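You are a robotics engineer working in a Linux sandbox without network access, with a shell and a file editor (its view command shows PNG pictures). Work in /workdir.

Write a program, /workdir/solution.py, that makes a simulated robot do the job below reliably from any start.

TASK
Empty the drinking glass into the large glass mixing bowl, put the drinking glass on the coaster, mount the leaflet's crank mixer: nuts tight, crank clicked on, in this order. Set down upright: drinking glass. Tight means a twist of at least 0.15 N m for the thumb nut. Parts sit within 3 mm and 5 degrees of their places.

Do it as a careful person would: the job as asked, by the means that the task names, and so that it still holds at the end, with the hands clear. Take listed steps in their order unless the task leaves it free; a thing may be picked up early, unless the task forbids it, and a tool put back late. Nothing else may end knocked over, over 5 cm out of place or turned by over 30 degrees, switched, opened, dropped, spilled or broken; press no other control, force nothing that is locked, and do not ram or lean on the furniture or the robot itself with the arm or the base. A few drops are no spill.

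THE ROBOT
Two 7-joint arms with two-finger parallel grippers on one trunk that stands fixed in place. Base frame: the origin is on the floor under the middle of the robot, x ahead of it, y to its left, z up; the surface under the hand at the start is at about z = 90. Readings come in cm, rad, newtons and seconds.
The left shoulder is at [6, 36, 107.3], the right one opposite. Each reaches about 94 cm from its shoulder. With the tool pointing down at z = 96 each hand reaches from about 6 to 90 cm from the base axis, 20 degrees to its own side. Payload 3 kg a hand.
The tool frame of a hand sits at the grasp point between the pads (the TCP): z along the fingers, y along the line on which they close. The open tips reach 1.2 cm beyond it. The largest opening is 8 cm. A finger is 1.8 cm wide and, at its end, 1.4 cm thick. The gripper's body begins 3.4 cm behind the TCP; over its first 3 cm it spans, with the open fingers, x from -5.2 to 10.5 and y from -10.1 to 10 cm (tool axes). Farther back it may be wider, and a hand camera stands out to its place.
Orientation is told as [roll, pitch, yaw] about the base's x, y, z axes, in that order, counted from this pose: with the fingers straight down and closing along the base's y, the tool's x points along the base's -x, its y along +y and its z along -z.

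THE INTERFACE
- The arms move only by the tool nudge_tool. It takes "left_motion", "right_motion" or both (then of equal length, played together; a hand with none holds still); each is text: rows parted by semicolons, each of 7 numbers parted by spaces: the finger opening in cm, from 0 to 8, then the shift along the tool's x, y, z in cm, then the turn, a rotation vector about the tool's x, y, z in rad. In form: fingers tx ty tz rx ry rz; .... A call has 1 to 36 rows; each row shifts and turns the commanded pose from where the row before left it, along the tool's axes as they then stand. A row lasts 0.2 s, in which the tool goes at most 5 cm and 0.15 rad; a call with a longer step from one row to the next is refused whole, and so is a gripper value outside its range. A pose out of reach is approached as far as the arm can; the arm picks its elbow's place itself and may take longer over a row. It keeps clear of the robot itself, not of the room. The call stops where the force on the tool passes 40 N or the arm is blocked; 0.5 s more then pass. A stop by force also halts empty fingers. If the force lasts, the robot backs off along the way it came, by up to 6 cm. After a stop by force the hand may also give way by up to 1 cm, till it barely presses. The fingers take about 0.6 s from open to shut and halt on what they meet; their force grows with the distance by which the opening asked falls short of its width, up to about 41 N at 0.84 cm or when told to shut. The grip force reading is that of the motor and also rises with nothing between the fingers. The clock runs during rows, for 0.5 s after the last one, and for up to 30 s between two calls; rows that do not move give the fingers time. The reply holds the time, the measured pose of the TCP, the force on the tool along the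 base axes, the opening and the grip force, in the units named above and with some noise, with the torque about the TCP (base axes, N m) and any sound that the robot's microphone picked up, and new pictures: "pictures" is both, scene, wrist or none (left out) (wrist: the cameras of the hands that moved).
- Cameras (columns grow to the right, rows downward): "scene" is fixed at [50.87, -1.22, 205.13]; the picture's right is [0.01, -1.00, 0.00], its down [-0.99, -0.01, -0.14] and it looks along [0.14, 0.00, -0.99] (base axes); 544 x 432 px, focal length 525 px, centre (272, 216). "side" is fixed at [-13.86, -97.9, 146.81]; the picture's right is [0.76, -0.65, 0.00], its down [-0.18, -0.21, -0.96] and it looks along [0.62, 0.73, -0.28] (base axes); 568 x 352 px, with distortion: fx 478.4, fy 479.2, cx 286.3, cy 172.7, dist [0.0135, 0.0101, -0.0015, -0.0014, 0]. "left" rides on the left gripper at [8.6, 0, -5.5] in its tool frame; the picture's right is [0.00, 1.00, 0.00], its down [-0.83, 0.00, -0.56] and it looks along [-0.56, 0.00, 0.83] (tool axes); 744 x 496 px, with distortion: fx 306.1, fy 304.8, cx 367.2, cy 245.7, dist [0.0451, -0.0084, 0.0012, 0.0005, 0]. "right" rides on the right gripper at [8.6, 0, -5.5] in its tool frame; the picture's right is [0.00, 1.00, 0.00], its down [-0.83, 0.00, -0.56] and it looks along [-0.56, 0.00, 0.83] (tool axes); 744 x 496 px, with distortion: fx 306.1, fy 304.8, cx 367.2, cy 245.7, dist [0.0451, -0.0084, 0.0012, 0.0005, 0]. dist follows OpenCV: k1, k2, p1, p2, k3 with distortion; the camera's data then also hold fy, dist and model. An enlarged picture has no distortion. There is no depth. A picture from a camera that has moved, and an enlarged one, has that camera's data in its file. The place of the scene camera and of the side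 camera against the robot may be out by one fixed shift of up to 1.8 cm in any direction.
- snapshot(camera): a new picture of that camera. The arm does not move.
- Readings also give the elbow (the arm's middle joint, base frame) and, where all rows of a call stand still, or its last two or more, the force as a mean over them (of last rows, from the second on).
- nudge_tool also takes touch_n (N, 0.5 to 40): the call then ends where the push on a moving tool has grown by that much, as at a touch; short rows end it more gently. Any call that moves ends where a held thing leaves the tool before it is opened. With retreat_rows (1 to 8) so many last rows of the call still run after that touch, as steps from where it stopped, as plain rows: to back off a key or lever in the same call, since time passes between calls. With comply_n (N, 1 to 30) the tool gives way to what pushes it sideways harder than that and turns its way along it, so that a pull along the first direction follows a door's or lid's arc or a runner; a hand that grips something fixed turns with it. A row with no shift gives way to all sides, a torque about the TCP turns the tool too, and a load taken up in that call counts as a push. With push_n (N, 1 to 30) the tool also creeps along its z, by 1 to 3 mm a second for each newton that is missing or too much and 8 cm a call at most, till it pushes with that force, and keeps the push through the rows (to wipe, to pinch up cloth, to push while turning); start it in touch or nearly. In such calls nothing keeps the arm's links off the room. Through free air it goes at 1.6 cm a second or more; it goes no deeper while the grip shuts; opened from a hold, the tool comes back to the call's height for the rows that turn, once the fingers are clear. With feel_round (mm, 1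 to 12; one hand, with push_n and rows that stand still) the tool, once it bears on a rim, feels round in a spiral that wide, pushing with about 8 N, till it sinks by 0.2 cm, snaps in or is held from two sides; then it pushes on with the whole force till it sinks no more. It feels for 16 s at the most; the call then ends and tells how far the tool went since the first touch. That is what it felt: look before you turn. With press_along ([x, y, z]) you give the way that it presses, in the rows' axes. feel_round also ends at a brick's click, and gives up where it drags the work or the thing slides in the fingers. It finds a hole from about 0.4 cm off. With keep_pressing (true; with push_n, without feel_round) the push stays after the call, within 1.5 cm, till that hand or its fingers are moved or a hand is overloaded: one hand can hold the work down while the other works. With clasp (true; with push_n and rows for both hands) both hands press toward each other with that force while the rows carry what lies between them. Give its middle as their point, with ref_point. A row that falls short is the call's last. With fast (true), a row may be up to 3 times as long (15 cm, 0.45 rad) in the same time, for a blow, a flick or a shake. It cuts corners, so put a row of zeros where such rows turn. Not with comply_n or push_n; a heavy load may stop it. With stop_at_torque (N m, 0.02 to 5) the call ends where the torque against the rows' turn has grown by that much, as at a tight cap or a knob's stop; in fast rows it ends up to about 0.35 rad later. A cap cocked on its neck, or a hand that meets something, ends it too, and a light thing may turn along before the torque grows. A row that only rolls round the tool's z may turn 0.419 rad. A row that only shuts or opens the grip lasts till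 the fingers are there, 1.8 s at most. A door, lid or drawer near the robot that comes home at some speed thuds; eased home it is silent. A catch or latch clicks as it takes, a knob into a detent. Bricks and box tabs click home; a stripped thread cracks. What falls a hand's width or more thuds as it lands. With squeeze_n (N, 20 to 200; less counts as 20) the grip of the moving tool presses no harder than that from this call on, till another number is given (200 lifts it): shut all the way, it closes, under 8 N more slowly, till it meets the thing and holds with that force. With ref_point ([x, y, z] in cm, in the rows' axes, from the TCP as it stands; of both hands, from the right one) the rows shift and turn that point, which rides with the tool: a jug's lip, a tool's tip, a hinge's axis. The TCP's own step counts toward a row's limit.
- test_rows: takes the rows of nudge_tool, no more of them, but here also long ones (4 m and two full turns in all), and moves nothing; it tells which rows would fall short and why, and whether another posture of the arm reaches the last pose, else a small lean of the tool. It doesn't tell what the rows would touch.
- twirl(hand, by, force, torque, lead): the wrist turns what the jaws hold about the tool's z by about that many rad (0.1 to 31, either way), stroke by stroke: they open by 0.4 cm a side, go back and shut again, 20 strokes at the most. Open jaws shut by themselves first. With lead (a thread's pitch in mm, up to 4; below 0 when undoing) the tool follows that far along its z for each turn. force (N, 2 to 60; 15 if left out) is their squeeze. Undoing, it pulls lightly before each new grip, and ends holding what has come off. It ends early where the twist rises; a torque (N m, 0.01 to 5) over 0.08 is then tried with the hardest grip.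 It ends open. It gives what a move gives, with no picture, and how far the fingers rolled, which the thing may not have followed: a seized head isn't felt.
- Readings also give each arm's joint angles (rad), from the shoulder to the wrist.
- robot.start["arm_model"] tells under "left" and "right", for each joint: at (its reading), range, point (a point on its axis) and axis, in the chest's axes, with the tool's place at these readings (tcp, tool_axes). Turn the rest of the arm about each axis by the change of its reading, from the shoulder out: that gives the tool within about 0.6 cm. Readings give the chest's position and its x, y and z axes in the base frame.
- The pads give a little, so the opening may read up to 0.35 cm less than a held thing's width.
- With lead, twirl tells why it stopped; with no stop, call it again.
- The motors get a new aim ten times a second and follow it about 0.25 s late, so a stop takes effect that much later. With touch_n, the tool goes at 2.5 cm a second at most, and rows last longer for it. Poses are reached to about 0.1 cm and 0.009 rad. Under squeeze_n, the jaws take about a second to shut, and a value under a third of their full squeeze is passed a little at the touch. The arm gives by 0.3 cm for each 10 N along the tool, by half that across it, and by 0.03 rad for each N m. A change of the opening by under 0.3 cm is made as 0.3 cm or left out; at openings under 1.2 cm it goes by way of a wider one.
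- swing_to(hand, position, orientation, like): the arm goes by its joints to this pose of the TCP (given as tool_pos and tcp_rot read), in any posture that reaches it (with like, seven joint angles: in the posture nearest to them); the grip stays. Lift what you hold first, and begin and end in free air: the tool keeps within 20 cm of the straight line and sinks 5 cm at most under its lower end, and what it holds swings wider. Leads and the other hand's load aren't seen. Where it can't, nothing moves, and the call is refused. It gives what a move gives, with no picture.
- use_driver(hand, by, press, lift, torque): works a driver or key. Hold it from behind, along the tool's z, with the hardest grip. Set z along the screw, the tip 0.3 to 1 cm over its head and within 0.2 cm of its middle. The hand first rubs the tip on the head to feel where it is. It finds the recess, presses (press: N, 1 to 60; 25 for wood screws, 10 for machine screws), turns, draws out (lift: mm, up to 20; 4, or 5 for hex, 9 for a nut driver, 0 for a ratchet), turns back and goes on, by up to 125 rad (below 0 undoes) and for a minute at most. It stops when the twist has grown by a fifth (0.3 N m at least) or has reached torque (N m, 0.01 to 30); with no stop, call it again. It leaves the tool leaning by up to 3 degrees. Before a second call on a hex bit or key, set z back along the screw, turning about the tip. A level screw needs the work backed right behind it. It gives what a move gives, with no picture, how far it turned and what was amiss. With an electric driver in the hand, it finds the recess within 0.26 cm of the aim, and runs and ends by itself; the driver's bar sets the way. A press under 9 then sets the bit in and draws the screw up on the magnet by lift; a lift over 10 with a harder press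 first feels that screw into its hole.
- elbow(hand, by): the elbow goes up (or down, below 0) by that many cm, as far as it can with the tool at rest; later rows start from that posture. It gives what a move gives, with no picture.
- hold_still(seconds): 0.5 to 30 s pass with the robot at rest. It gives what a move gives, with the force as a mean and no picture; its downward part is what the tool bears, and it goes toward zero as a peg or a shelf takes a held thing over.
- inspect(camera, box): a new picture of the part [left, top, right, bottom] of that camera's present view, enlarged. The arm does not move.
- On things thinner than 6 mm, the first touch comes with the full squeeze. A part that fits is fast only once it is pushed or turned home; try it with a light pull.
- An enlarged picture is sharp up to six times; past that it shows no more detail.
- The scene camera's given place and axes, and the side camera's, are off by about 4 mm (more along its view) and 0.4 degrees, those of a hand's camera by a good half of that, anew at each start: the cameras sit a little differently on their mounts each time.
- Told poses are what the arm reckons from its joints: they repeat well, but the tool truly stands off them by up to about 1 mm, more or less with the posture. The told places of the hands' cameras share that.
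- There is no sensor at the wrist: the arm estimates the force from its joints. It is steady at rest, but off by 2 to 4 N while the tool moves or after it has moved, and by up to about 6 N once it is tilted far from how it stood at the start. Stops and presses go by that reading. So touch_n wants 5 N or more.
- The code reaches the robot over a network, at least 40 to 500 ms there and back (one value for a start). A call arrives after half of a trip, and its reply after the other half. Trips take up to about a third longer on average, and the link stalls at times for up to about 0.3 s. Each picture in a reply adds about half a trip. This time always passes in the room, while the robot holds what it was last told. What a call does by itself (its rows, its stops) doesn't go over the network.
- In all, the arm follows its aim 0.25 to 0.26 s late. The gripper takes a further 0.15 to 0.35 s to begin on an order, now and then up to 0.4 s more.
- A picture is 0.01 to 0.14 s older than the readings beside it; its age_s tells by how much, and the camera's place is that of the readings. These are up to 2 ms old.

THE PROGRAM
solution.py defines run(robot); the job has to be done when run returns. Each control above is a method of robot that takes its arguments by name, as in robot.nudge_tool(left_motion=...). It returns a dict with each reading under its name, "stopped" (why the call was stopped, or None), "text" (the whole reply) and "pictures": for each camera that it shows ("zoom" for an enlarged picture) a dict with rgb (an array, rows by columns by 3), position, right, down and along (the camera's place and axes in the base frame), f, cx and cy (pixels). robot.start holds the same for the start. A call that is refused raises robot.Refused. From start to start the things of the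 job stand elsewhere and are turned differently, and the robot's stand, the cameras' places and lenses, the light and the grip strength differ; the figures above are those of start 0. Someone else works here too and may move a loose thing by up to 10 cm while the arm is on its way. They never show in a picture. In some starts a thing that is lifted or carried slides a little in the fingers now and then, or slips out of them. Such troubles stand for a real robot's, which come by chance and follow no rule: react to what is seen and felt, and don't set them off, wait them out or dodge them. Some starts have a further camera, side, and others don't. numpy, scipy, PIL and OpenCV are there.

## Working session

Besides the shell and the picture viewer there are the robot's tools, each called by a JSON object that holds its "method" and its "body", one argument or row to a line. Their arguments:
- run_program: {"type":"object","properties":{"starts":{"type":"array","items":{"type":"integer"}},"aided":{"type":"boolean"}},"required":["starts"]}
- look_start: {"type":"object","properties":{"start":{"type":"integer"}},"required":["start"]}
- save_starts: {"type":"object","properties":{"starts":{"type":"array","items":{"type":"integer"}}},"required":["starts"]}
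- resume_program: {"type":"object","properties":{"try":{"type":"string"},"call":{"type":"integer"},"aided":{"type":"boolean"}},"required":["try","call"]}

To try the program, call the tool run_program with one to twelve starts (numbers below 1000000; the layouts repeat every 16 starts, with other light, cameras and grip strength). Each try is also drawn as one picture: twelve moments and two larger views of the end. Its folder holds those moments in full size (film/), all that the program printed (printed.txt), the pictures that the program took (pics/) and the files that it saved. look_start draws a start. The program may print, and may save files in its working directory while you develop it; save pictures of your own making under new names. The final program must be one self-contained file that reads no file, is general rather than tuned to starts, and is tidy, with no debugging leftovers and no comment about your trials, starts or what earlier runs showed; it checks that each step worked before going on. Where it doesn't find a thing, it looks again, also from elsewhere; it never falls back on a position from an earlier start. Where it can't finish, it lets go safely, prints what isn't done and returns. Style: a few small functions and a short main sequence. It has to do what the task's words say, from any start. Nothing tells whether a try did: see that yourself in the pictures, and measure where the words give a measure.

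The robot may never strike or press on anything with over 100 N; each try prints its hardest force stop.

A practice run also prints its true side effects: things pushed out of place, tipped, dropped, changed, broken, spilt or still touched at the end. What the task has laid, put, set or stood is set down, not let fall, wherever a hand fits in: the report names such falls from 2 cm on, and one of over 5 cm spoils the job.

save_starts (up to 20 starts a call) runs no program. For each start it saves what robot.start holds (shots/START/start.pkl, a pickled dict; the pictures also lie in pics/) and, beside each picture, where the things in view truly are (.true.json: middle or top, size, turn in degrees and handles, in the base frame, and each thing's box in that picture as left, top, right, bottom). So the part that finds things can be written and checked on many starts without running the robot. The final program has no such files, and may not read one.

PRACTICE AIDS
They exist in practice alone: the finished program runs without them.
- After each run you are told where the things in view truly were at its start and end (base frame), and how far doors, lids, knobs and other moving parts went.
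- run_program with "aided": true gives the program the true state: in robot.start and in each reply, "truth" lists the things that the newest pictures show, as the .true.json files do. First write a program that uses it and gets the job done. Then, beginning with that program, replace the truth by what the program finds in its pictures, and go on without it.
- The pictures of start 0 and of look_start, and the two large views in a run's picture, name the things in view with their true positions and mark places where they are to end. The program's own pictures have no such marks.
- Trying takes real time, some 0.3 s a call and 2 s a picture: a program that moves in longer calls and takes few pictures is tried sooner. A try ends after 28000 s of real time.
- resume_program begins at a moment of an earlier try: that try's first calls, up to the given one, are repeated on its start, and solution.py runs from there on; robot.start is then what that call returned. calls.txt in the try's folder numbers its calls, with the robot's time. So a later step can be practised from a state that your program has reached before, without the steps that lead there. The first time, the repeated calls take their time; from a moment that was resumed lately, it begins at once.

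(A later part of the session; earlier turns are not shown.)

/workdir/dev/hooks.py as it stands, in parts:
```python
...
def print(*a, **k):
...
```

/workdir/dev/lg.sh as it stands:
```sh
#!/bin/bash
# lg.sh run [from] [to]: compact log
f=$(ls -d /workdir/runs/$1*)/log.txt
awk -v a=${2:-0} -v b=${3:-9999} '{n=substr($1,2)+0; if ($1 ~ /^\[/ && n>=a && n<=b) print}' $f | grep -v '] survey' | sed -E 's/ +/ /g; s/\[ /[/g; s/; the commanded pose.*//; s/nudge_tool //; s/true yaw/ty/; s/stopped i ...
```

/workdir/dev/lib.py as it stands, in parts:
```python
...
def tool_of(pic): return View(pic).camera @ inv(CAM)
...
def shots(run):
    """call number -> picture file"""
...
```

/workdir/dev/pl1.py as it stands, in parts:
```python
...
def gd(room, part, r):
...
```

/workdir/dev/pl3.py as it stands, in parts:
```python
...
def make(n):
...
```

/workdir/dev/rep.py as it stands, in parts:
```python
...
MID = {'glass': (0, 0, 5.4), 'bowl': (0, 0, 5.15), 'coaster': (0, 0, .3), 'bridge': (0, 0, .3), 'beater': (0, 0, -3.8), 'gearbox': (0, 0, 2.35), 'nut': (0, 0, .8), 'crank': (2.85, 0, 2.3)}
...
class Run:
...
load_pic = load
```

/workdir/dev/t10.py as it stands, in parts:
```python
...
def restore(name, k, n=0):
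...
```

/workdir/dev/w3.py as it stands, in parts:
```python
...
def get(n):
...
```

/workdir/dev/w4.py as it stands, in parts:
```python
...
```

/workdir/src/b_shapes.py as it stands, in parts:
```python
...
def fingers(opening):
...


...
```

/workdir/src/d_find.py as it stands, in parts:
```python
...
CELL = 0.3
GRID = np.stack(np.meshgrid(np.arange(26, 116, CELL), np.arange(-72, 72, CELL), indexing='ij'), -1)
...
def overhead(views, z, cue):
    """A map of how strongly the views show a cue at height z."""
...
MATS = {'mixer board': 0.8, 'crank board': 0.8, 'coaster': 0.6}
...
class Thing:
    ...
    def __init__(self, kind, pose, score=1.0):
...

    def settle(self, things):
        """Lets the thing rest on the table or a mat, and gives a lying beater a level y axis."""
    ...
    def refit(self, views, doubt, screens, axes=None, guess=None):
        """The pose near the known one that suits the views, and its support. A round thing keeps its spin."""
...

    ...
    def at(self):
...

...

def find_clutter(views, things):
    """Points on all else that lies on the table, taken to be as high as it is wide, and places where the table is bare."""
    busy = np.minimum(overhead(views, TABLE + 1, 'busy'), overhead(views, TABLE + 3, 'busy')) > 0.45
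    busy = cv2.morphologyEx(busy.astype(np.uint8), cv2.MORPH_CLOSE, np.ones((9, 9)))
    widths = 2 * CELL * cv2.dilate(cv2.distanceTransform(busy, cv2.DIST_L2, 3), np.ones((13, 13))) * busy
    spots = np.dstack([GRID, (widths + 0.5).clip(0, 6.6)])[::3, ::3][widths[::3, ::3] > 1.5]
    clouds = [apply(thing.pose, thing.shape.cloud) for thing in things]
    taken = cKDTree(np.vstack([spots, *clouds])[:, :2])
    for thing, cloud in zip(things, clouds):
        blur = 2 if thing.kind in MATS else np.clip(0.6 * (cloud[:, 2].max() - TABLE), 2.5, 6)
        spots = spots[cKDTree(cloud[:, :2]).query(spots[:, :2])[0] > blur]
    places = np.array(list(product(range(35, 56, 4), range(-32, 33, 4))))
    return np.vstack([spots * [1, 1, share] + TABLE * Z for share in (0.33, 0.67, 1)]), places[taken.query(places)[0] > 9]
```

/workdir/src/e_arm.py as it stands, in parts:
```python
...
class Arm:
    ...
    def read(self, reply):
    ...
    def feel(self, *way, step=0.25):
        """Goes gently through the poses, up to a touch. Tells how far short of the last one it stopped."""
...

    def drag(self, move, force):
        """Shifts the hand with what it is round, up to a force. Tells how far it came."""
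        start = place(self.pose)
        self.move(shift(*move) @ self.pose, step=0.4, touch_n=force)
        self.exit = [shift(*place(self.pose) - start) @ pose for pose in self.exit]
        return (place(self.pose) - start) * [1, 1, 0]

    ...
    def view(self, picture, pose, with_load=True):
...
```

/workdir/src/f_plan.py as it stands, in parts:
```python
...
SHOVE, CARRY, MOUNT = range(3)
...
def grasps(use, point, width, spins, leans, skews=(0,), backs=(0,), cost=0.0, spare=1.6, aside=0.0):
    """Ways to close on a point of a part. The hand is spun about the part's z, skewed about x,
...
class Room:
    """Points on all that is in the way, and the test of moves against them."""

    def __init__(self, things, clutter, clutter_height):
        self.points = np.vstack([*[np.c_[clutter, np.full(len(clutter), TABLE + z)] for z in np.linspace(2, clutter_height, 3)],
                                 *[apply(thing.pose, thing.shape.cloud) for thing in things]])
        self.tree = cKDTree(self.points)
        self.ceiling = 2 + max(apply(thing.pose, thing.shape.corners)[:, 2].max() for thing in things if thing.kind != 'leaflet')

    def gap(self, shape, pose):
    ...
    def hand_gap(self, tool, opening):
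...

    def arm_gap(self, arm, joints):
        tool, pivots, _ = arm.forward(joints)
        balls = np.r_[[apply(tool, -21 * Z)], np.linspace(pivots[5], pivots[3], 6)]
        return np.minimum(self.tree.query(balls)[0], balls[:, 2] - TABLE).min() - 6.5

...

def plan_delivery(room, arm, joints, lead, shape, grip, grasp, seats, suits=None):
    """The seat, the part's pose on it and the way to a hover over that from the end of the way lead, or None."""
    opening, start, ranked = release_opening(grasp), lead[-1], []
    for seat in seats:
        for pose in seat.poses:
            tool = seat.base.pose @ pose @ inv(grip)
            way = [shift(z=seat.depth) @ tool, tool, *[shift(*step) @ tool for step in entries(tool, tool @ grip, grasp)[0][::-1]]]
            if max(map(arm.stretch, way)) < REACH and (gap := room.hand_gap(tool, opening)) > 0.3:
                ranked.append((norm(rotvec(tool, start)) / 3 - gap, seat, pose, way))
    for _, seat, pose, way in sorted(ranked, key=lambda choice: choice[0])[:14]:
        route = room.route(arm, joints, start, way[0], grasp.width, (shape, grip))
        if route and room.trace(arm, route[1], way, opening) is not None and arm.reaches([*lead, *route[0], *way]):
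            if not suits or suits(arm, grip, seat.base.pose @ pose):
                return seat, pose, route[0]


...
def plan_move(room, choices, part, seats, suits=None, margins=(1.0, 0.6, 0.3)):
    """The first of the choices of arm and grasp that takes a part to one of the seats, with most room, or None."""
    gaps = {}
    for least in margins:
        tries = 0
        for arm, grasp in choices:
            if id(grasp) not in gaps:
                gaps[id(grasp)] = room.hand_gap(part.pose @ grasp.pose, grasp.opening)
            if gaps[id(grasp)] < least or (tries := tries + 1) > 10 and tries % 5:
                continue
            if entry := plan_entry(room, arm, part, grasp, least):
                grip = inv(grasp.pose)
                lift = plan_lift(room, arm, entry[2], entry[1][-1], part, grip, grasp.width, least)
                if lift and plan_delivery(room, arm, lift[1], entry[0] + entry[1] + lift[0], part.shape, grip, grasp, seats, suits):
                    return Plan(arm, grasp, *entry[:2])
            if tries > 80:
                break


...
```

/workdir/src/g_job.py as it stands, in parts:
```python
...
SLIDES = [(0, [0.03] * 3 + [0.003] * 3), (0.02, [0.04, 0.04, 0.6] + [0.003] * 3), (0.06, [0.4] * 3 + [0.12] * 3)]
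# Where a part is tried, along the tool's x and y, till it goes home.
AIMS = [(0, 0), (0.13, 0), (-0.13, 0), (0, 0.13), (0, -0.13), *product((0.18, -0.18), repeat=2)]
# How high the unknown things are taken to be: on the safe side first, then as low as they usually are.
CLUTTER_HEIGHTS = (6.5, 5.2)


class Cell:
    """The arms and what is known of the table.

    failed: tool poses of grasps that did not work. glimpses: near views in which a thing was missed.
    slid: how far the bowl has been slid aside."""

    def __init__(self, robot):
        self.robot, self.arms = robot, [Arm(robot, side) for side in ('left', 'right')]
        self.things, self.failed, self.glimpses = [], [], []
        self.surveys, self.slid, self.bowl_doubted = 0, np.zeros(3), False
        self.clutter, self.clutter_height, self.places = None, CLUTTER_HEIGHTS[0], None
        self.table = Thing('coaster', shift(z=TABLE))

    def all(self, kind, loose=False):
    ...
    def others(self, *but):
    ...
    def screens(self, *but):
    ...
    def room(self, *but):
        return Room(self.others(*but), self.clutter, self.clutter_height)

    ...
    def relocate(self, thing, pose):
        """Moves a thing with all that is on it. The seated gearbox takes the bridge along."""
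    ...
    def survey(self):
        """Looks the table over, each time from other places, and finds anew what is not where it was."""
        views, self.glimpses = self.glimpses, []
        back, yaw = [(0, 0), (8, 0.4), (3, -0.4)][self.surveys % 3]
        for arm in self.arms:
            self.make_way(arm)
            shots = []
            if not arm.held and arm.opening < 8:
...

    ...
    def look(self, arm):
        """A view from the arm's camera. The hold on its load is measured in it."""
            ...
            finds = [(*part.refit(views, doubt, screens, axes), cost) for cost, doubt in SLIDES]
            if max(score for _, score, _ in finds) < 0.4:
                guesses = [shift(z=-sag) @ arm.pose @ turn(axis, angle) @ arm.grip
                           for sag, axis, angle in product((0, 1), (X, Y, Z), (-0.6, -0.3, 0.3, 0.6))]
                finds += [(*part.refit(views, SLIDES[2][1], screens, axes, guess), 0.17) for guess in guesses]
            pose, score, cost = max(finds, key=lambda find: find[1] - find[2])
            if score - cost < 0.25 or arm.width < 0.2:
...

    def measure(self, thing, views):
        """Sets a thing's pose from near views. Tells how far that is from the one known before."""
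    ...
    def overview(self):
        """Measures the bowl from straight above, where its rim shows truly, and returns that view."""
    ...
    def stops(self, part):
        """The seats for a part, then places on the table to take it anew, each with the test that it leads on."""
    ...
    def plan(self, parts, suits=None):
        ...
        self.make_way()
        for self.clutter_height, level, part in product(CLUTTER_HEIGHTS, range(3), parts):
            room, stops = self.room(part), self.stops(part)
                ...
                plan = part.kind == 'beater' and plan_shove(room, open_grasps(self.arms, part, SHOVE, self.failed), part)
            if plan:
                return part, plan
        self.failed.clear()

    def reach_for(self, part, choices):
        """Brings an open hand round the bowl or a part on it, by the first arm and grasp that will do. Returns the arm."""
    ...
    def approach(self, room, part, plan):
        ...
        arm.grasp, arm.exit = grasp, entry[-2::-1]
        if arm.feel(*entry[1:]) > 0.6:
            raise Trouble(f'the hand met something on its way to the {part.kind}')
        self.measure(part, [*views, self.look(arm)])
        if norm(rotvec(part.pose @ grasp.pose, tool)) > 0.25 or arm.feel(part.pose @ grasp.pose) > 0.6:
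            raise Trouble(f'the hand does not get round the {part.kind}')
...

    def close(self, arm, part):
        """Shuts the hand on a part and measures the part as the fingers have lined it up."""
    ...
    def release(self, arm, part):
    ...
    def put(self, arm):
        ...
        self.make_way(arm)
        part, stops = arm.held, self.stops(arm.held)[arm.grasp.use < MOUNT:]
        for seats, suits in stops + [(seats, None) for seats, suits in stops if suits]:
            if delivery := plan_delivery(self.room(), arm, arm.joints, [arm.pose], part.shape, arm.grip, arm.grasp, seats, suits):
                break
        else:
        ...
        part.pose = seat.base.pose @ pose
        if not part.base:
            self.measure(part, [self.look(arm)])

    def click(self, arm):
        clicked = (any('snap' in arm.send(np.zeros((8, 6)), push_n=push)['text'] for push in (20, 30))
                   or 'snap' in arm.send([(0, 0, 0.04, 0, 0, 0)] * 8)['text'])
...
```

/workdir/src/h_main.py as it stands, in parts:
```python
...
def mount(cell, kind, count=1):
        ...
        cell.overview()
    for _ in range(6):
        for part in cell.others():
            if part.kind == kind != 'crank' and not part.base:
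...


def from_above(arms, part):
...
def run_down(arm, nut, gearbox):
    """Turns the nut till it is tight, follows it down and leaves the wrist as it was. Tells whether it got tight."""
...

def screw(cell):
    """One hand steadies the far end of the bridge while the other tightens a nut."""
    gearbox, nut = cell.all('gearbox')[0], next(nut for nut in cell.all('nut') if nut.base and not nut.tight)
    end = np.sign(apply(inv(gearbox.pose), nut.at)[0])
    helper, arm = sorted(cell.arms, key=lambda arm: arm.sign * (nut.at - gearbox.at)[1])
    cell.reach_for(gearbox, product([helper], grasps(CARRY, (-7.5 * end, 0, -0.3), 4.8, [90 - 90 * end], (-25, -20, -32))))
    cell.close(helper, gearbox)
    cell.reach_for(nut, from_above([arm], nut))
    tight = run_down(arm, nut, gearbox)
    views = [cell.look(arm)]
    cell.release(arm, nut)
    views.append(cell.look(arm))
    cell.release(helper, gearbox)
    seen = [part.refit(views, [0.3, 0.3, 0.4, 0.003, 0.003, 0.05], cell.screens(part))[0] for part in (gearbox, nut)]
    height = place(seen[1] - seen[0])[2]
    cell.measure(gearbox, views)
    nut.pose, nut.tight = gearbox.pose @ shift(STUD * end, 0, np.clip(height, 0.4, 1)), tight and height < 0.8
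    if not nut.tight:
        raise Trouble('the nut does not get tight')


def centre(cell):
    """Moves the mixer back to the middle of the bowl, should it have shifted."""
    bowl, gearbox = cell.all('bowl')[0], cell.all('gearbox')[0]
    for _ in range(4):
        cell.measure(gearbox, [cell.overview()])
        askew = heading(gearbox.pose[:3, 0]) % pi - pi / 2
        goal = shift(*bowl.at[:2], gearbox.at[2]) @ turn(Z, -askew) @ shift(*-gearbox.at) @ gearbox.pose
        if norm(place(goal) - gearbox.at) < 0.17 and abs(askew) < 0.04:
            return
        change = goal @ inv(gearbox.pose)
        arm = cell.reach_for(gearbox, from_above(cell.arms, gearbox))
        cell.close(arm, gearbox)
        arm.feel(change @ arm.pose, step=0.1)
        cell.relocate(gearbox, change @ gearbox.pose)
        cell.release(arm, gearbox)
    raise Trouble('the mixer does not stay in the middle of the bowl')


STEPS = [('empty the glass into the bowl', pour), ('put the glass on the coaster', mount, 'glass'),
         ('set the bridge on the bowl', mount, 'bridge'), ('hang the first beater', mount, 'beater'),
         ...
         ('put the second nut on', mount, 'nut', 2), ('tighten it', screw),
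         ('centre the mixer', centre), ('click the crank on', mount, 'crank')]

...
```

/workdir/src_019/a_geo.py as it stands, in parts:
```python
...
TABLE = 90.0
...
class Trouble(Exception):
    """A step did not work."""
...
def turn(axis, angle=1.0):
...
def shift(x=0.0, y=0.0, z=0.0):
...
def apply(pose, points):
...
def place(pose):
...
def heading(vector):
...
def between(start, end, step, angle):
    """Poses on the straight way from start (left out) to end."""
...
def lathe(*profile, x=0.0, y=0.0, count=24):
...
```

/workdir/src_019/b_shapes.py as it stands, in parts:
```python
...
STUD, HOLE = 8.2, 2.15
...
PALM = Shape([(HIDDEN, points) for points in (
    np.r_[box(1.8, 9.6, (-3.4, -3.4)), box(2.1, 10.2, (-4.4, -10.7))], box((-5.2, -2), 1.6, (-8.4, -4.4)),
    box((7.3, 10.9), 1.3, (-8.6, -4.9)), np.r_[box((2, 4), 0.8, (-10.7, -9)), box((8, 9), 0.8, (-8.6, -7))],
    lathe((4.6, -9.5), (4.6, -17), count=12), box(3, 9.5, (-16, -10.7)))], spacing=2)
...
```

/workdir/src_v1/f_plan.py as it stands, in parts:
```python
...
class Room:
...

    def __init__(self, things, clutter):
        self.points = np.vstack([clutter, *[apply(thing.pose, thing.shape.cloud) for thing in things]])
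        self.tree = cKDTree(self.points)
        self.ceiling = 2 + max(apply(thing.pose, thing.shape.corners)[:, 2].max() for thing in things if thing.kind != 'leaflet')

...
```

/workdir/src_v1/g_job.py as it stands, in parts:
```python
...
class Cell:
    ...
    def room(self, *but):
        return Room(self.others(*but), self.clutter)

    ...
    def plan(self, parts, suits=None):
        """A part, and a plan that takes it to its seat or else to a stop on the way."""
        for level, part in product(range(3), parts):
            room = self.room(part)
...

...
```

```bash
cd /workdir; python - <<'E'
def sub(f, a, b):
    s = open(f).read(); assert s.count(a) == 1, (f, a, s.count(a)); open(f, 'w').write(s.replace(a, b))
sub('src/d_find.py', """    return np.vstack([spots * [1, 1, share] + TABLE * Z for share in (0.33, 0.67, 1)]), places[taken.query(places)[0] > 9]""",
"""    space = taken.query(places)[0]
    return np.vstack([spots * [1, 1, share] + TABLE * Z for share in (0.33, 0.67, 1)]), places[space > min(9, space.max() - 1)]""")
sub('src/f_plan.py', """    def __init__(self, things, clutter, clutter_height):
        self.points = np.vstack([*[np.c_[clutter, np.full(len(clutter), TABLE + z)] for z in np.linspace(2, clutter_height, 3)],
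                                 *[apply(thing.pose, thing.shape.cloud) for thing in things]])
""", """    def __init__(self, things, clutter):
        self.points = np.vstack([clutter, *[apply(thing.pose, thing.shape.cloud) for thing in things]])
""")
sub('src/f_plan.py', """    def arm_gap(self, arm, joints):""", """    def grasp_gap(self, tool, opening):
        \"\"\"As hand_gap, but it also counts how near the fingers come to what stands beside them.\"\"\"
        return min(self.hand_gap(tool, opening), 1.5 * self.gap(fingers(opening), shift(z=0.9) @ tool))

    def arm_gap(self, arm, joints):""")
sub('src/f_plan.py', "gaps[id(grasp)] = room.hand_gap(", "gaps[id(grasp)] = room.grasp_gap(")
sub('src/f_plan.py', """def plan_delivery(room, arm, joints, lead, shape, grip, grasp, seats, suits=None):
    \"\"\"The seat, the part's pose on it and the way to a hover over that from the end of the way lead, or None.\"\"\"
""", """def plan_delivery(room, arm, joints, lead, shape, grip, grasp, seats, suits=None, slack=0.0):
    \"\"\"The seat, the part's pose on it and the way to a hover over that from the end of the way lead, or None.

    slack: how far above the seat the hand may have to stop.\"\"\"
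""")
sub('src/f_plan.py', "            tool = seat.base.pose @ pose @ inv(grip)\n", "            tool = shift(z=slack) @ seat.base.pose @ pose @ inv(grip)\n")
g = 'src/g_job.py'
sub(g, """# How high the unknown things are taken to be: on the safe side first, then as low as they usually are.
CLUTTER_HEIGHTS = (6.5, 5.2)
""", "")
sub(g, "        self.clutter, self.clutter_height, self.places = None, CLUTTER_HEIGHTS[0], None\n", "        self.clutter = self.places = self.planned = None\n")
sub(g, "    slid: how far the bowl has been slid aside.", "    slid: how far the bowl has been slid aside. planned: the stops for the part that was last taken.")
sub(g, "Room(self.others(*but), self.clutter, self.clutter_height)", "Room(self.others(*but), self.clutter)")
sub(g, "        views, self.glimpses = self.glimpses, []\n", "        views, self.glimpses, self.planned = self.glimpses, [], None\n")
sub(g, "for self.clutter_height, level, part in product(CLUTTER_HEIGHTS, range(3), parts):", "for level, part in product(range(3), parts):")
sub(g, "            if plan:\n                return part, plan\n", "            if plan:\n                self.planned = stops\n                return part, plan\n")
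sub(g, """        part, stops = arm.held, self.stops(arm.held)[arm.grasp.use < MOUNT:]
        for seats, suits in stops + [(seats, None) for seats, suits in stops if suits]:
            if delivery := plan_delivery(self.room(), arm, arm.joints, [arm.pose], part.shape, arm.grip, arm.grasp, seats, suits):
""", """        part, room, stops = arm.held, self.room(), (self.planned or self.stops(arm.held))[arm.grasp.use < MOUNT:]
        for stop in stops + [(seats, None) for seats, suits in stops if suits]:
            if delivery := plan_delivery(room, arm, arm.joints, [arm.pose], part.shape, arm.grip, arm.grasp, *stop, 0.3):
""")
sub(g, """        if not part.base:
            self.measure(part, [self.look(arm)])
""", """        if not part.base:
            self.measure(part, [self.look(arm)])
        if seat.base is self.table:
            part.settle(self.things)
""")
sub(g, """        if arm.feel(*entry[1:]) > 0.6:""", """        if not all(map(arm.creep, entry[1:])):""")
sub(g, "or arm.feel(part.pose @ grasp.pose) > 0.6:", "or not arm.creep(part.pose @ grasp.pose):")
sub('src/e_arm.py', """    def drag(self, move, force):""", """    def creep(self, pose):
        \"\"\"Feels its way to a pose and tells whether it got there. One touch alone may be noise.\"\"\"
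        return any(self.feel(pose) < 0.6 for _ in range(2))

    def drag(self, move, force):""")
sub(g, """            if max(score for _, score, _ in finds) < 0.4:
                guesses = [shift(z=-sag) @ arm.pose @ turn(axis, angle) @ arm.grip
                           for sag, axis, angle in product((0, 1), (X, Y, Z), (-0.6, -0.3, 0.3, 0.6))]
                finds += [(*part.refit(views, SLIDES[2][1], screens, axes, guess), 0.17) for guess in guesses]
""", """            for least, cost, slips in SLIPS:
                if max(score for _, score, _ in finds) < least:
                    guesses = [shift(z=-sag) @ arm.pose @ turn(axis, angle) @ arm.grip for sag, axis, angle in slips]
                    finds += [(*part.refit(views, SLIDES[2][1], screens, axes, guess), cost) for guess in guesses]
""")
sub(g, """# Where a part is tried""", """# Under so much support a held part may have slipped further: the support that this needs more, its sag and its turn.
SLIPS = [(0.62, 0.09, list(product([0], [Y], (-0.24, -0.12, 0.12, 0.24)))),
         (0.4, 0.17, list(product((0, 1), (X, Y, Z), (-0.6, -0.3, 0.3, 0.6))))]
# Where a part is tried""")
h = 'src/h_main.py'
sub(h, "    for _ in range(6):\n        for part in cell.others():", "    for _ in range(9):\n        for part in cell.others():")
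s = open(h).read()
i, j = s.index('def screw(cell)'), s.index('STEPS = ')
s = s[:i] + '''def screw(cell):
    """One hand steadies the far end of the bridge while the other turns a nut till it is felt and seen to be tight."""
    gearbox, nut = cell.all('gearbox')[0], next(nut for nut in cell.all('nut') if nut.base and not nut.tight)
    end = np.sign(apply(inv(gearbox.pose), nut.at)[0])
    helper, arm = sorted(cell.arms, key=lambda arm: arm.sign * (nut.at - gearbox.at)[1])
    cell.reach_for(gearbox, product([helper], grasps(CARRY, (-7.5 * end, 0, -0.3), 4.8, [90 - 90 * end], (-25, -20, -32))))
    cell.close(helper, gearbox)
    for highest in (0.52, 0.55, 0.6, 0.7):
        cell.reach_for(nut, from_above([arm], nut))
        firm = run_down(arm, nut, gearbox)
        views = [cell.look(arm)]
        cell.release(arm, nut)
        views.append(cell.look(arm))
        seen = [part.refit(views, [0.3, 0.3, 0.4, 0.003, 0.003, 0.05], cell.screens(part))[0] for part in (gearbox, nut)]
        height = place(seen[1] - seen[0])[2]
        cell.measure(gearbox, views)
        nut.pose, nut.tight = gearbox.pose @ shift(STUD * end, 0, np.clip(height, 0.4, 1)), firm and height < highest
        if nut.tight:
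            return cell.release(helper, gearbox)
    raise Trouble('the nut does not get tight')


def centre(cell, kind):
    """Moves the mixer back to the middle of the bowl by one of its parts, should it have shifted."""
    bowl, gearbox, handle = [cell.all(name)[0] for name in ('bowl', 'gearbox', kind)]
    for tolerance in (0.12, 0.14, 0.17, 0.2, 0.23):
        cell.measure(gearbox, [cell.overview()])
        askew = (heading(gearbox.pose[:3, 0]) % pi - pi / 2) * (handle is gearbox)
        change = shift(*bowl.at[:2]) @ turn(Z, -askew) @ shift(*-gearbox.at[:2])
        if norm((bowl.at - gearbox.at)[:2]) < tolerance and abs(askew) < 0.04:
            return
        arm = cell.reach_for(handle, from_above(cell.arms, handle))
        cell.close(arm, handle)
        arm.feel(change @ arm.pose, step=0.1)
        cell.relocate(gearbox, change @ gearbox.pose)
        cell.release(arm, handle)
    raise Trouble('the mixer does not stay in the middle of the bowl')


''' + s[j:]
s = s.replace("""('centre the mixer', centre), ('click the crank on', mount, 'crank')]""", """('set the mixer straight', centre, 'gearbox'), ('click the crank on', mount, 'crank'),
         ('leave the mixer in the middle of the bowl', centre, 'crank')]""")
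open(h, 'w').write(s)
E
cat dev/pl1.py | head -3; cd dev; (OMP_NUM_THREADS=1 timeout 560 python pl3.py 0 1 2 3 4 5 6 7 > o1.txt 2>&1 &) ; OMP_NUM_THREADS=1 timeout 560 python pl3.py 8 9 10 11 12 13 14 15; sleep 15; cat o1.txt
```

```text
from lib import *
class Fake:
    def __init__(s, n): s.start = pickle.load(open(f'/workdir/shots/{n}/start.pkl', 'rb'))
8 bri: l w4.8 c0.8 t20 y0 g0.4 m2 sk0 0s | bea: l w1.4 c0.0 t1 y-0 g1.5 m2 sk0 8s | bea: l w3.7 c0.4 t42 y118 g1.2 m1 sk20 1s | cra: r w2.35 c0.0 t14 y-91 g1.0 m1 sk0 3s
9 bri: l w4.8 c0.8 t20 y0 g0.6 m2 sk0 0s | bea: l w1.4 c0.0 t9 y-46 g1.5 m2 sk0 0s | bea: l w1.8 c0.7 t28 y-70 g1.5 m1 sk90 1s | cra: r w2.2 c0.0 t0 y87 g1.5 m2 sk0 0s
10 bri: NONE 0s | bea: l w1.8 c0.7 t28 y67 g1.1 m1 sk90 2s | bea: NONE 4s | cra: r w2.35 c0.0 t8 y25 g1.5 m1 sk0 4s
11 bea: l w1.4 c0.0 t0 y2 g1.5 m2 sk0 0s | bea: l w0.5 c0.4 t12 y-78 g1.5 m1 sk0 0s | cra: r w2.35 c0.0 t0 y-26 g1.5 m1 sk0 8s
12 bri: l w4.8 c0.8 t20 y-0 g0.7 m2 sk0 0s | bea: l w1.4 c0.0 t1 y-0 g1.5 m2 sk0 0s | bea: l w1.4 c0.0 t1 y15 g1.5 m2 sk0 0s | cra: r w2.35 c0.0 t15 y-97 g1.5 m1 sk0 0s
13 bea: l w1.4 c0.7 t20 y-152 g0.8 m2 sk0 1s | bea: l w1.4 c0.4 t46 y110 g0.4 m2 sk0 PUSH[7. 2. 0.] 16s | cra: r w2.2 c0.0 t0 y90 g1.5 m2 sk0 0s
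14 bri: NONE 0s | bea: l w1.4 c0.0 t1 y0 g1.5 m2 sk0 0s | bea: l w1.4 c0.0 t1 y-0 g1.5 m2 sk0 0s | cra: r w2.35 c0.0 t2 y-74 g1.5 m1 sk0 4s
15 bri: NONE 0s | bea: l w1.4 c0.7 t22 y51 g1.5 m2 sk0 0s | bea: l w2.7 c0.6 t19 y134 g1.5 m1 sk0 2s | cra: r w2.2 c0.0 t0 y-85 g1.5 m2 sk0 0s
0 bri: NONE 0s | bea: l w3.7 c0.1 t20 y130 g1.3 m1 sk0 8s | bea: l w1.4 c0.5 t26 y159 g0.7 m1 sk0 2s | cra: r w2.35 c0.1 t16 y19 g1.5 m1 sk0 1s
1 bea: l w3.7 c0.1 t3 y-89 g1.5 m1 sk0 1s | bea: l w2.7 c0.8 t17 y-121 g1.0 m1 sk9 2s | cra: r w2.2 c0.0 t0 y93 g1.5 m2 sk0 0s
2 bea: l w1.4 c0.0 t0 y0 g1.5 m2 sk0 0s | bea: l w1.8 c0.9 t21 y-88 g1.1 m1 sk76 1s | cra: r w2.35 c0.1 t15 y-80 g1.5 m1 sk0 0s
3 bea: l w2.7 c0.8 t1 y-55 g1.0 m1 sk0 0s | bea: r w1.8 c0.7 t7 y-160 g1.1 m1 sk90 0s | cra: r w2.35 c0.1 t8 y16 g1.5 m1 sk0 8s
4 bea: l w1.4 c0.0 t1 y14 g1.5 m2 sk0 0s | bea: l w1.4 c0.0 t3 y31 g1.5 m2 sk0 0s | cra: r w2.35 c0.1 t14 y-34 g1.5 m1 sk0 0s
5 bri: l w4.8 c0.8 t20 y0 g0.5 m2 sk0 0s | bea: r w1.4 c0.4 t46 y-85 g1.5 m2 sk0 0s | bea: l w1.8 c0.7 t49 y113 g1.4 m1 sk90 1s | nut: l w2.65 c0.6 t30 y30 g0.8 m2 sk0 0s | cra: r w1.9 c0.4 t16 y-91 g1.5 m1 sk90 7s
6 bri: l w4.8 c0.2 t20 y-0 g0.6 m2 sk0 0s | bea: l w1.4 c0.0 t1 y1 g1.5 m2 sk0 0s | bea: l w2.7 c0.6 t1 y5 g1.5 m1 sk0 0s | cra: r w2.35 c0.0 t17 y29 g1.5 m1 sk0 0s
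7 bri: l w4.8 c0.8 t20 y-0 g0.5 m2 sk0 0s | bea: l w1.4 c0.0 t1 y-0 g1.5 m2 sk0 0s | bea: NONE 2s | cra: r w2.2 c0.0 t0 y-81 g1.5 m2 sk0 0s
```

```bash
cd /workdir; python - <<'E'
s = open('src/d_find.py').read()
a = s[s.index("    widths = 2 * CELL"):s.index("    clouds = [apply")]
s = s.replace(a, """    depths = CELL * cv2.distanceTransform(busy, cv2.DIST_L2, 3).clip(0, 3.3 / CELL)
    radii = cv2.dilate(depths, np.ones((19, 19)))
    heights = radii + np.sqrt(depths * (2 * radii - depths))
    spots = np.dstack([GRID, heights])[::3, ::3][((depths > 0) & (radii > 0.75))[::3, ::3]]
""").replace("taken to be as high as it is wide", "taken to be round in section")
open('src/d_find.py', 'w').write(s)
E
cat > dev/w5.py <<'E'
from w3 import *
from pl3 import *
WH = np.vstack([lathe((np.interp(z, [-14, -2, 3, 6, 8.5, 11.3, 13.3, 14], [.8, .8, 2.2, 3, 3.3, 3, 1.7, .3]), z), count=24) for z in np.arange(-14, 14.1, .5)])
for n in map(int, sys.argv[1:]):
    views, things, _, T = get(str(n)); wh = apply(shift(*T) @ turn(Z, radians(4)) @ turn(Y, 1.48), WH)
    cl, places = find_clutter(views, things); pickle.dump((cl, places), open(f'/workdir/dev/clutter{n}.pkl', 'wb'))
    c = make(n); out = []; true = Room([c.all('coaster')[0]], wh)
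    for kind in ('bridge', 'beater', 'beater', 'gearbox'):
        loose = [p for p in c.all(kind) if not p.base]; t0 = time.time()
        try:
            part, plan = c.plan(loose); txt = gd(c.room(part), part, plan) + f' m{plan.grasp.use}' + (f' PUSH' if plan.push is not None else '')
            g = min(true.gap(PALM, P) for a, b in zip(plan.entry, plan.entry[1:]) for P in between(a, b, 1, 1)); txt += f' TRUE{g:.1f}' * int(g < 1.49)
        except TypeError: part, txt = loose[0], 'NONE'
        seat = c.seats(kind)[0]; part.pose, part.base = seat.base.pose @ seat.poses[0], seat.base
        if 'g1.' not in txt or 'TRUE' in txt: out.append(f'{kind[:3]}: {txt}')
    print(n, ' | '.join(out), flush=True)
E
cd dev; (OMP_NUM_THREADS=1 timeout 560 python w5.py 0 1 2 3 4 5 6 7 > o1.txt 2>&1 &) ; OMP_NUM_THREADS=1 timeout 560 python w5.py 8 9 10 11 12 13 14 15; sleep 15; cat o1.txt
```

```text
8 bri: l w4.8 c0.8 t20 y0 g0.8 m2 | bea: l w1.4 c0.4 t44 y150 g0.5 m2 TRUE1.0
9 bri: l w4.8 c0.8 t20 y0 g0.4 m2
10 bri: l w4.8 c0.6 t0 y-0 g0.3 m2 | bea: NONE
11 
12 bri: l w4.8 c0.8 t20 y-0 g0.6 m2
13 bea: l w1.4 c0.4 t46 y110 g0.4 m2 PUSH
14 bri: NONE
15 bri: NONE
0 bri: NONE | bea: l w1.4 c0.5 t26 y159 g0.7 m1
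1 bea: l w1.4 c0.7 t21 y-84 g0.4 m2 TRUE0.4
2 
3 
4 
5 bri: l w4.8 c0.8 t20 y0 g0.9 m2 | bea: r w1.4 c0.6 t31 y95 g1.2 m2 TRUE1.2
6 
7 bri: l w4.8 c0.8 t20 y-0 g0.6 m2 | bea: NONE
```

```bash
cd /workdir; python - <<'E'
s = open('src/d_find.py').read()
i = s.index('def find_clutter')
s = s[:i] + '''def find_clutter(views, things):
    """Points on all else that lies on the table, taken to be round in section, and places where the table is bare."""
    busy = np.minimum(overhead(views, TABLE + 1, 'busy'), overhead(views, TABLE + 3, 'busy')) > 0.45
    clouds = [apply(thing.pose, thing.shape.cloud) for thing in things]
    for thing, cloud in zip(things, clouds):
        blur = 2 if thing.kind in MATS else np.clip(0.6 * (cloud[:, 2].max() - TABLE), 2.5, 6)
        busy[busy] = cKDTree(cloud[:, :2]).query(GRID[busy], distance_upper_bound=blur)[0] > blur
    busy = cv2.morphologyEx(busy.astype(np.uint8), cv2.MORPH_CLOSE, np.ones((9, 9)))
    depths = CELL * cv2.distanceTransform(busy, cv2.DIST_L2, 3).clip(0, 3.3 / CELL)
    radii = cv2.dilate(depths, np.ones((19, 19)))
    spots = np.dstack([GRID, radii + np.sqrt(depths * (2 * radii - depths))])[::3, ::3][(busy * radii)[::3, ::3] > 0.75]
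    places = np.array(list(product(range(35, 56, 4), range(-32, 33, 4))))
    space = cKDTree(np.vstack([spots, *clouds])[:, :2]).query(places)[0]
    return np.vstack([spots * [1, 1, share] + TABLE * Z for share in (0.33, 0.67, 1)]), places[space > min(9, space.max() - 1)]
'''
open('src/d_find.py', 'w').write(s)
E
cd dev; (OMP_NUM_THREADS=1 timeout 560 python w5.py 0 1 2 3 4 5 6 7 > o1.txt 2>&1 &) ; OMP_NUM_THREADS=1 timeout 560 python w5.py 8 9 10 11 12 13 14 15; sleep 15; cat o1.txt; OMP_NUM_THREADS=1 python w4.py 0 14 15 10 022_start16 022_start17 022_start21 022_start20
```

```text
8 bea: l w1.4 c0.4 t44 y150 g0.5 m2 TRUE1.0
9 
10 bea: NONE
11 
12 
13 bea: l w3.7 c0.4 t42 y82 g0.4 m1
14 
15 
0 bea: l w1.4 c0.7 t10 y-50 g1.5 m2 TRUE0.4 | bea: l w1.4 c0.5 t26 y159 g0.7 m1
1 bea: l w1.4 c0.7 t21 y-84 g0.4 m2 TRUE0.4
2 
3 
4 
5 bea: r w1.4 c0.6 t31 y95 g1.2 m2 TRUE1.2
6 
7 bea: NONE
0 far 3.5 n>1.2: 18 of 55 places 65
14 far 1.0 n>1.2: 0 of 55 places 27
15 far 1.1 n>1.2: 0 of 55 places 18
10 far 1.1 n>1.2: 0 of 55 places 43
022_start16 far 1.1 n>1.2: 0 of 55 places 60
022_start17 far 1.1 n>1.2: 0 of 55 places 23
022_start21 far 1.1 n>1.2: 0 of 55 places 22
022_start20 far 1.7 n>1.2: 1 of 55 places 48
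```

View /workdir/pics/m.png

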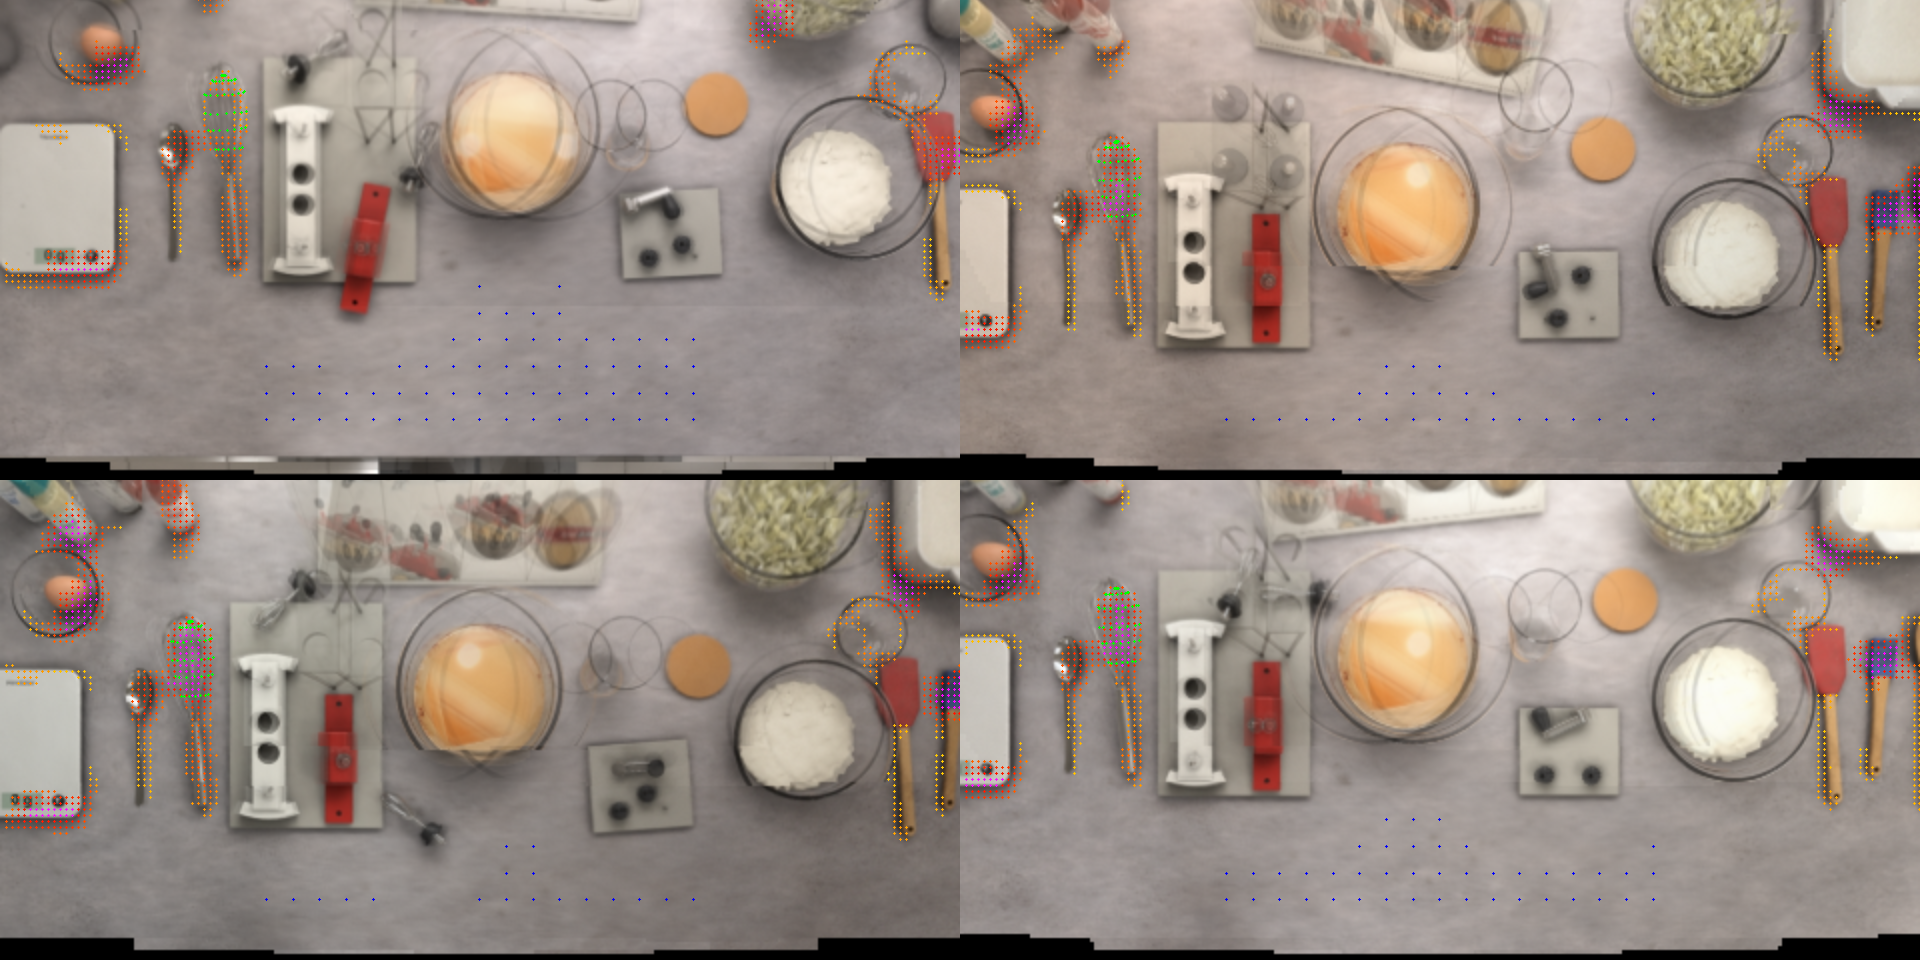

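```bash
cd /workdir; sed -i 's/cv2.MORPH_CLOSE, np.ones((9, 9))/cv2.MORPH_CLOSE, np.ones((13, 13))/; s/overhead(views, TABLE + 3, .busy.)) > 0.45/overhead(views, TABLE + 3, '"'busy'"')) > 0.35/' src/d_find.py; grep -n "0.35$\|MORPH_CLOSE" src/d_find.py; cd dev; (OMP_NUM_THREADS=1 timeout 560 python w5.py 0 1 2 3 4 5 6 7 > o1.txt 2>&1 &) ; OMP_NUM_THREADS=1 timeout 560 python w5.py 8 9 10 11 12 13 14 15; sleep 15; cat o1.txt; OMP_NUM_THREADS=1 python w4.py 0 1 4 11 022_start16 022_start17 022_start21 022_start20 | tr '\n' ';'
```

```text
231:    busy = np.minimum(overhead(views, TABLE + 1, 'busy'), overhead(views, TABLE + 3, 'busy')) > 0.35
236:    busy = cv2.morphologyEx(busy.astype(np.uint8), cv2.MORPH_CLOSE, np.ones((13, 13)))
8 bea: l w1.4 c0.4 t44 y150 g0.5 m2 TRUE1.0
9 
10 bea: NONE
11 
12 
13 bea: l w3.7 c0.4 t42 y82 g0.4 m1
14 
15 
0 bri: l w4.8 c0.2 t20 y0 g0.8 m2 | bea: l w1.4 c0.5 t26 y159 g0.7 m1
1 
2 
3 
4 
5 bea: r w1.4 c0.6 t31 y95 g1.2 m2 TRUE1.2
6 
7 bea: NONE
0 far 1.2 n>1.2: 0 of 55 places 52;1 far 1.1 n>1.2: 0 of 55 places 23;4 far 1.2 n>1.2: 1 of 55 places 49;11 far 1.2 n>1.2: 1 of 55 places 50;022_start16 far 1.2 n>1.2: 0 of 55 places 53;022_start17 far 1.1 n>1.2: 0 of 55 places 23;022_start21 far 1.2 n>1.2: 1 of 55 places 22;022_start20 far 1.2 n>1.2: 1 of 55 places 46;
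```

```bash
cd /workdir; W=200 dev/lg.sh 022_start20 125 160 | head -30; cat dev/t9.py | head -30
```

```text
[126] meas beater [0.64] n1 moved 0.11 at [70.3 12.78 97.49] yaw -0.2 tilt 0.7 ERR [0.1 -0.02 -0.01] ty -92.0 tilt 0
[126] put done
[126] ==== step 4 mount beater 2 clock 239.7 real 659
[129] planned in 0 s
[129] approach beater left w 1.4 use 2 [81.77 34.21 103.1 ] lean 1 yaw -0 None
[132] meas beater [0.69] n1 moved 0.08 at [81.81 34.25 97.33] yaw -0.0 tilt 0.4 ERR [0.11 -0.05 -0.07] ty -91.0 tilt 0
[135] meas beater [0.74] n2 moved 0.04 at [81.81 34.27 97.31] yaw -0.0 tilt 0.4 ERR [0.11 -0.03 -0.09] ty -91.0 tilt 0
[136] at [81.75 34.26 103.01] lean 0 yaw -0 q [0.12 0.76 -0.17 1.06 0.12 1.33 -0.03]
[138] meas beater [0.7] n1 moved 0.10 at [81.85 34.29 97.3 ] yaw -0.0 tilt 0.3 ERR [0.15 -0.01 -0.1 ] ty -91.0 tilt 0
[138] closed 1.3 29.2
[140] held beater [0.42, 0.43, 0.47] 0.47 slid 0.01 w 1.3 at [78.7 34.18 112.01] yaw -0.0 tilt 0.3 ERR [-1. -0.02 -0.19] ty -92.0 tilt 12
[142] lower beater on bridge [70.16 17.12 103.27] lean 1 yaw -0
[144] held beater [0.36, 0.41, 0.43] 0.43 slid 0.10 w 1.3 at [70.3 17.13 108.04] yaw 0.1 tilt 0.4 ERR [-1. -0.07 -0.26] ty -92.0 tilt 13
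[144] meas bridge [0.72] n1 moved 0.06 at [70.24 15.02 101.65] yaw -90.2 tilt 0.0 ERR [0.04 0.02 -0.05] ty -90.0 tilt 0
[148] left [70.06, 17.07, 112.57] F [1.6, -0.5, -0.1] op 1.3 ["r 4: TOUCH
[148] lowered False off [-0.05 -0.08 9.19] dist 9.21 q [0.42 0.35 -0.16 1.47 0.05 1.31 0.26]
[149] lower beater on bridge [70.13 17.16 103.38] lean 1 yaw -0
[151] held beater [0.37, 0.39, 0.41] 0.41 slid 0.01 w 1.3 at [70.3 17.17 108.22] yaw -0.0 tilt 0.1 ERR [-1. -0.03 -0.28] ty -92.0 tilt 13
[151] meas bridge [0.74] n1 moved 0.03 at [70.24 15.01 101.65] yaw -90.2 tilt 0.0 ERR [0.04 0.01 -0.05] ty -90.0 tilt 0
[155] left [70.12, 17.06, 112.62] F [-0.5, -1.7, 1.5] op 1.3 ["r 4: TOUCH
[155] lowered False off [-0.01 -0.09 9.25] dist 9.25 q [0.41 0.35 -0.15 1.46 0.05 1.32 0.25]
[156] lower beater on bridge [70.12 17.15 103.37] lean 1 yaw -0
[158] held beater [0.37, 0.4, 0.41] 0.41 slid 0.07 w 1.3 at [70.29 17.13 108.25] yaw -0.1 tilt 0.1 ERR [-1.01 0.03 -0.25] ty -92.0 tilt 13
[158] meas bridge [0.72] n1 moved 0.02 at [70.23 15.01 101.65] yaw -90.2 tilt 0.0 ERR [0.03 0.01 -0.05] ty -90.0 tilt 0
from pl3 import *
import collections
c = make(0)
for kind in ('glass', 'bridge', 'beater', 'beater', 'gearbox'):
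    part = c.all(kind, True)[0]; seat = c.seats(kind)[0]; part.pose, part.base = seat.base.pose @ seat.poses[0], seat.base
nut = c.all('nut')[0]; P = nut.pose
for k in (8, 16):
    nut.pose = shift(1.7, 0.5) @ shift(*place(P)) @ FALLEN_NUT[k]
    room = c.room(nut); ch = open_grasps(c.arms, nut, CARRY, []); ok = [(a, g) for a, g in ch if room.hand_gap(nut.pose @ g.pose, g.opening) > 0.3]
    print(k, len(ch), len(ok)); stops = c.stops(nut)
    for arm, g in ok[:14]:
        e = plan_entry(room, arm, nut, g, .3); grip = inv(g.pose)
        l = e and plan_lift(room, arm, e[2], e[1][-1], nut, grip, g.width, .3)
        seats = stops[1 if k == 8 else 2][0]
        gaps = [room.hand_gap(s.base.pose @ p @ g.pose, 3.65) for s in seats for p in s.poses]
        d = l and plan_delivery(room, arm, l[1], e[0] + e[1] + l[0], nut.shape, grip, g, seats, None)
        print(arm.side, round(np.degrees(np.arccos(-g.pose[2, 2]))), place(g.pose).round(2), 'cam up' if g.pose[2, 0] > 0 else 'cam down', bool(e), bool(l), round(max(gaps), 2), bool(d))
```

```bash
cd /workdir; cat > dev/t11.py <<'E'
from t10 import *
c = restore('022_start20', 4); R = Run('022_start20'); arm = c.arms[0]; part = c.all('beater', True)[0]
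r0 = next(r for r in R.rec if r['call'] == 138); grip0 = inv(R.view(138).tool) @ r0['est']
arm.held, arm.grip, arm.width = part, grip0, 1.3
for call in (140, 144, 151, 158):
    p = load_pic(R.shots[call]); arm.pose = tool_of(p); arm.snapshot = lambda: p; t0 = time.time()
    part.pose = arm.pose @ arm.grip; c.look(arm)
    r = next(r for r in R.rec if r['call'] == call and r['how'] == 'held')
    print(call, 'err', apply(part.pose, MID['beater']) - apply(r['true'], MID['beater']), 'tilt %.1f' % np.degrees(np.arccos(part.pose[2, 2])), '%.2f' % part.refit([arm.view(p, arm.pose, False)], SLIDES[0][1], c.screens(), shift(*place(arm.pose)))[1], '%.1fs' % (time.time() - t0))
E
cd dev; OMP_NUM_THREADS=1 python t11.py; W=200 ./lg.sh 022_start20 160 215 | grep -v "meas bridge\|lower beater" | head -30
```

```text
140 err [ 0.069 -0.066 -0.077] tilt 12.2 0.62 0.8s
144 err [ 0.047 -0.059 -0.082] tilt 12.3 0.66 0.4s
151 err [ 0.086 -0.074 -0.094] tilt 12.3 0.67 0.4s
158 err [ 0.067 -0.    -0.092] tilt 12.3 0.67 0.4s
[162] left [70.13, 17.14, 112.57] F [0.6, -1.4, 0.9] op 1.3 ["r 4: TOUCH
[162] lowered False off [0.02 -0.01 9.26] dist 9.27 q [0.41 0.35 -0.15 1.46 0.05 1.32 0.25]
[165] held beater [0.4, 0.4, 0.46] 0.46 slid 0.50 w 1.3 at [70.49 17.27 108.18] yaw -0.1 tilt 2.7 ERR [-0.81 0.07 -0.22] ty -92.0 tilt 13
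[167] held beater [0.44, 0.44, 0.46] 0.46 slid 0.01 w 1.3 at [70.24 17.14 108.15] yaw -0.1 tilt 0.2 ERR [-0.86 0.14 -0.25] ty -92.0 tilt 10
[171] left [70.16, 17.14, 112.65] F [-0.9, -1.8, 0.2] op 1.3 ["r 4: TOUCH
[171] lowered False off [0.06 -0.03 9.29] dist 9.31 q [0.39 0.37 -0.14 1.43 0.08 1.36 0.23]
[174] held beater [0.44, 0.45, 0.47] 0.47 slid 0.01 w 1.3 at [70.25 17.14 108.08] yaw -0.2 tilt 0.2 ERR [-0.75 0.14 -0.32] ty -92.0 tilt 10
[178] left [70.07, 17.25, 112.66] F [0.3, -1.2, 0.3] op 1.3 ["r 4: TOUCH
[178] lowered False off [-0.03 0.07 9.3 ] dist 9.32 q [0.39 0.36 -0.14 1.44 0.08 1.35 0.24]
[181] held beater [0.43, 0.44, 0.46] 0.46 slid 0.01 w 1.3 at [70.22 17.23 108.21] yaw -0.2 tilt 0.2 ERR [-0.78 0.13 -0.19] ty -92.0 tilt 10
[185] left [70.13, 17.17, 112.68] F [-1.4, -2.5, 1.0] op 1.3 ["r 4: TOUCH
[185] lowered False off [-0.02 0. 9.33] dist 9.33 q [0.38 0.38 -0.13 1.41 0.08 1.38 0.24]
[188] held beater [0.45, 0.45, 0.47] 0.47 slid 0.01 w 1.3 at [70.22 17.2 108.2 ] yaw -0.2 tilt 0.2 ERR [-0.78 0.1 -0.2 ] ty -92.0 tilt 10
[192] left [70.14, 17.15, 112.68] F [-0.6, -0.1, 1.2] op 1.3 ["r 4: TOUCH
[192] lowered False off [-0. -0. 9.32] dist 9.33 q [0.38 0.38 -0.13 1.41 0.08 1.38 0.24]
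[195] held beater [0.45, 0.46, 0.47] 0.47 slid 0.00 w 1.3 at [70.29 17.15 108.18] yaw -0.6 tilt 0.6 ERR [-0.81 0.15 -0.22] ty -93.0 tilt 11
[199] left [70.16, 17.13, 112.68] F [-0.4, -2.0, -0.7] op 1.3 ["r 3: TOUCH
[199] lowered False off [0.05 0. 9.33] dist 9.34 q [0.38 0.37 -0.13 1.42 0.07 1.37 0.24]
[202] held beater [0.46, 0.46, 0.47] 0.47 slid 0.01 w 1.3 at [70.31 17.1 108.18] yaw -0.1 tilt 0.3 ERR [-0.79 0.1 -0.22] ty -92.0 tilt 11
[206] left [70.15, 17.16, 112.69] F [-1.6, -1.0, 0.9] op 1.3 ["r 4: TOUCH
[206] lowered False off [0.03 0.02 9.33] dist 9.34 q [0.38 0.38 -0.13 1.41 0.08 1.38 0.24]
[207] TROUBLE in put the beater does not go home [0.72]
[207] PRINT the beater does not go home
[207] LETGO
[209] held beater [0.45, 0.45, 0.47] 0.47 slid 0.00 w 1.3 at [70.26 17.13 108.07] yaw -0.2 tilt 0.3 ERR [-0.74 0.13 -0.23] ty -92.0 tilt 10
```

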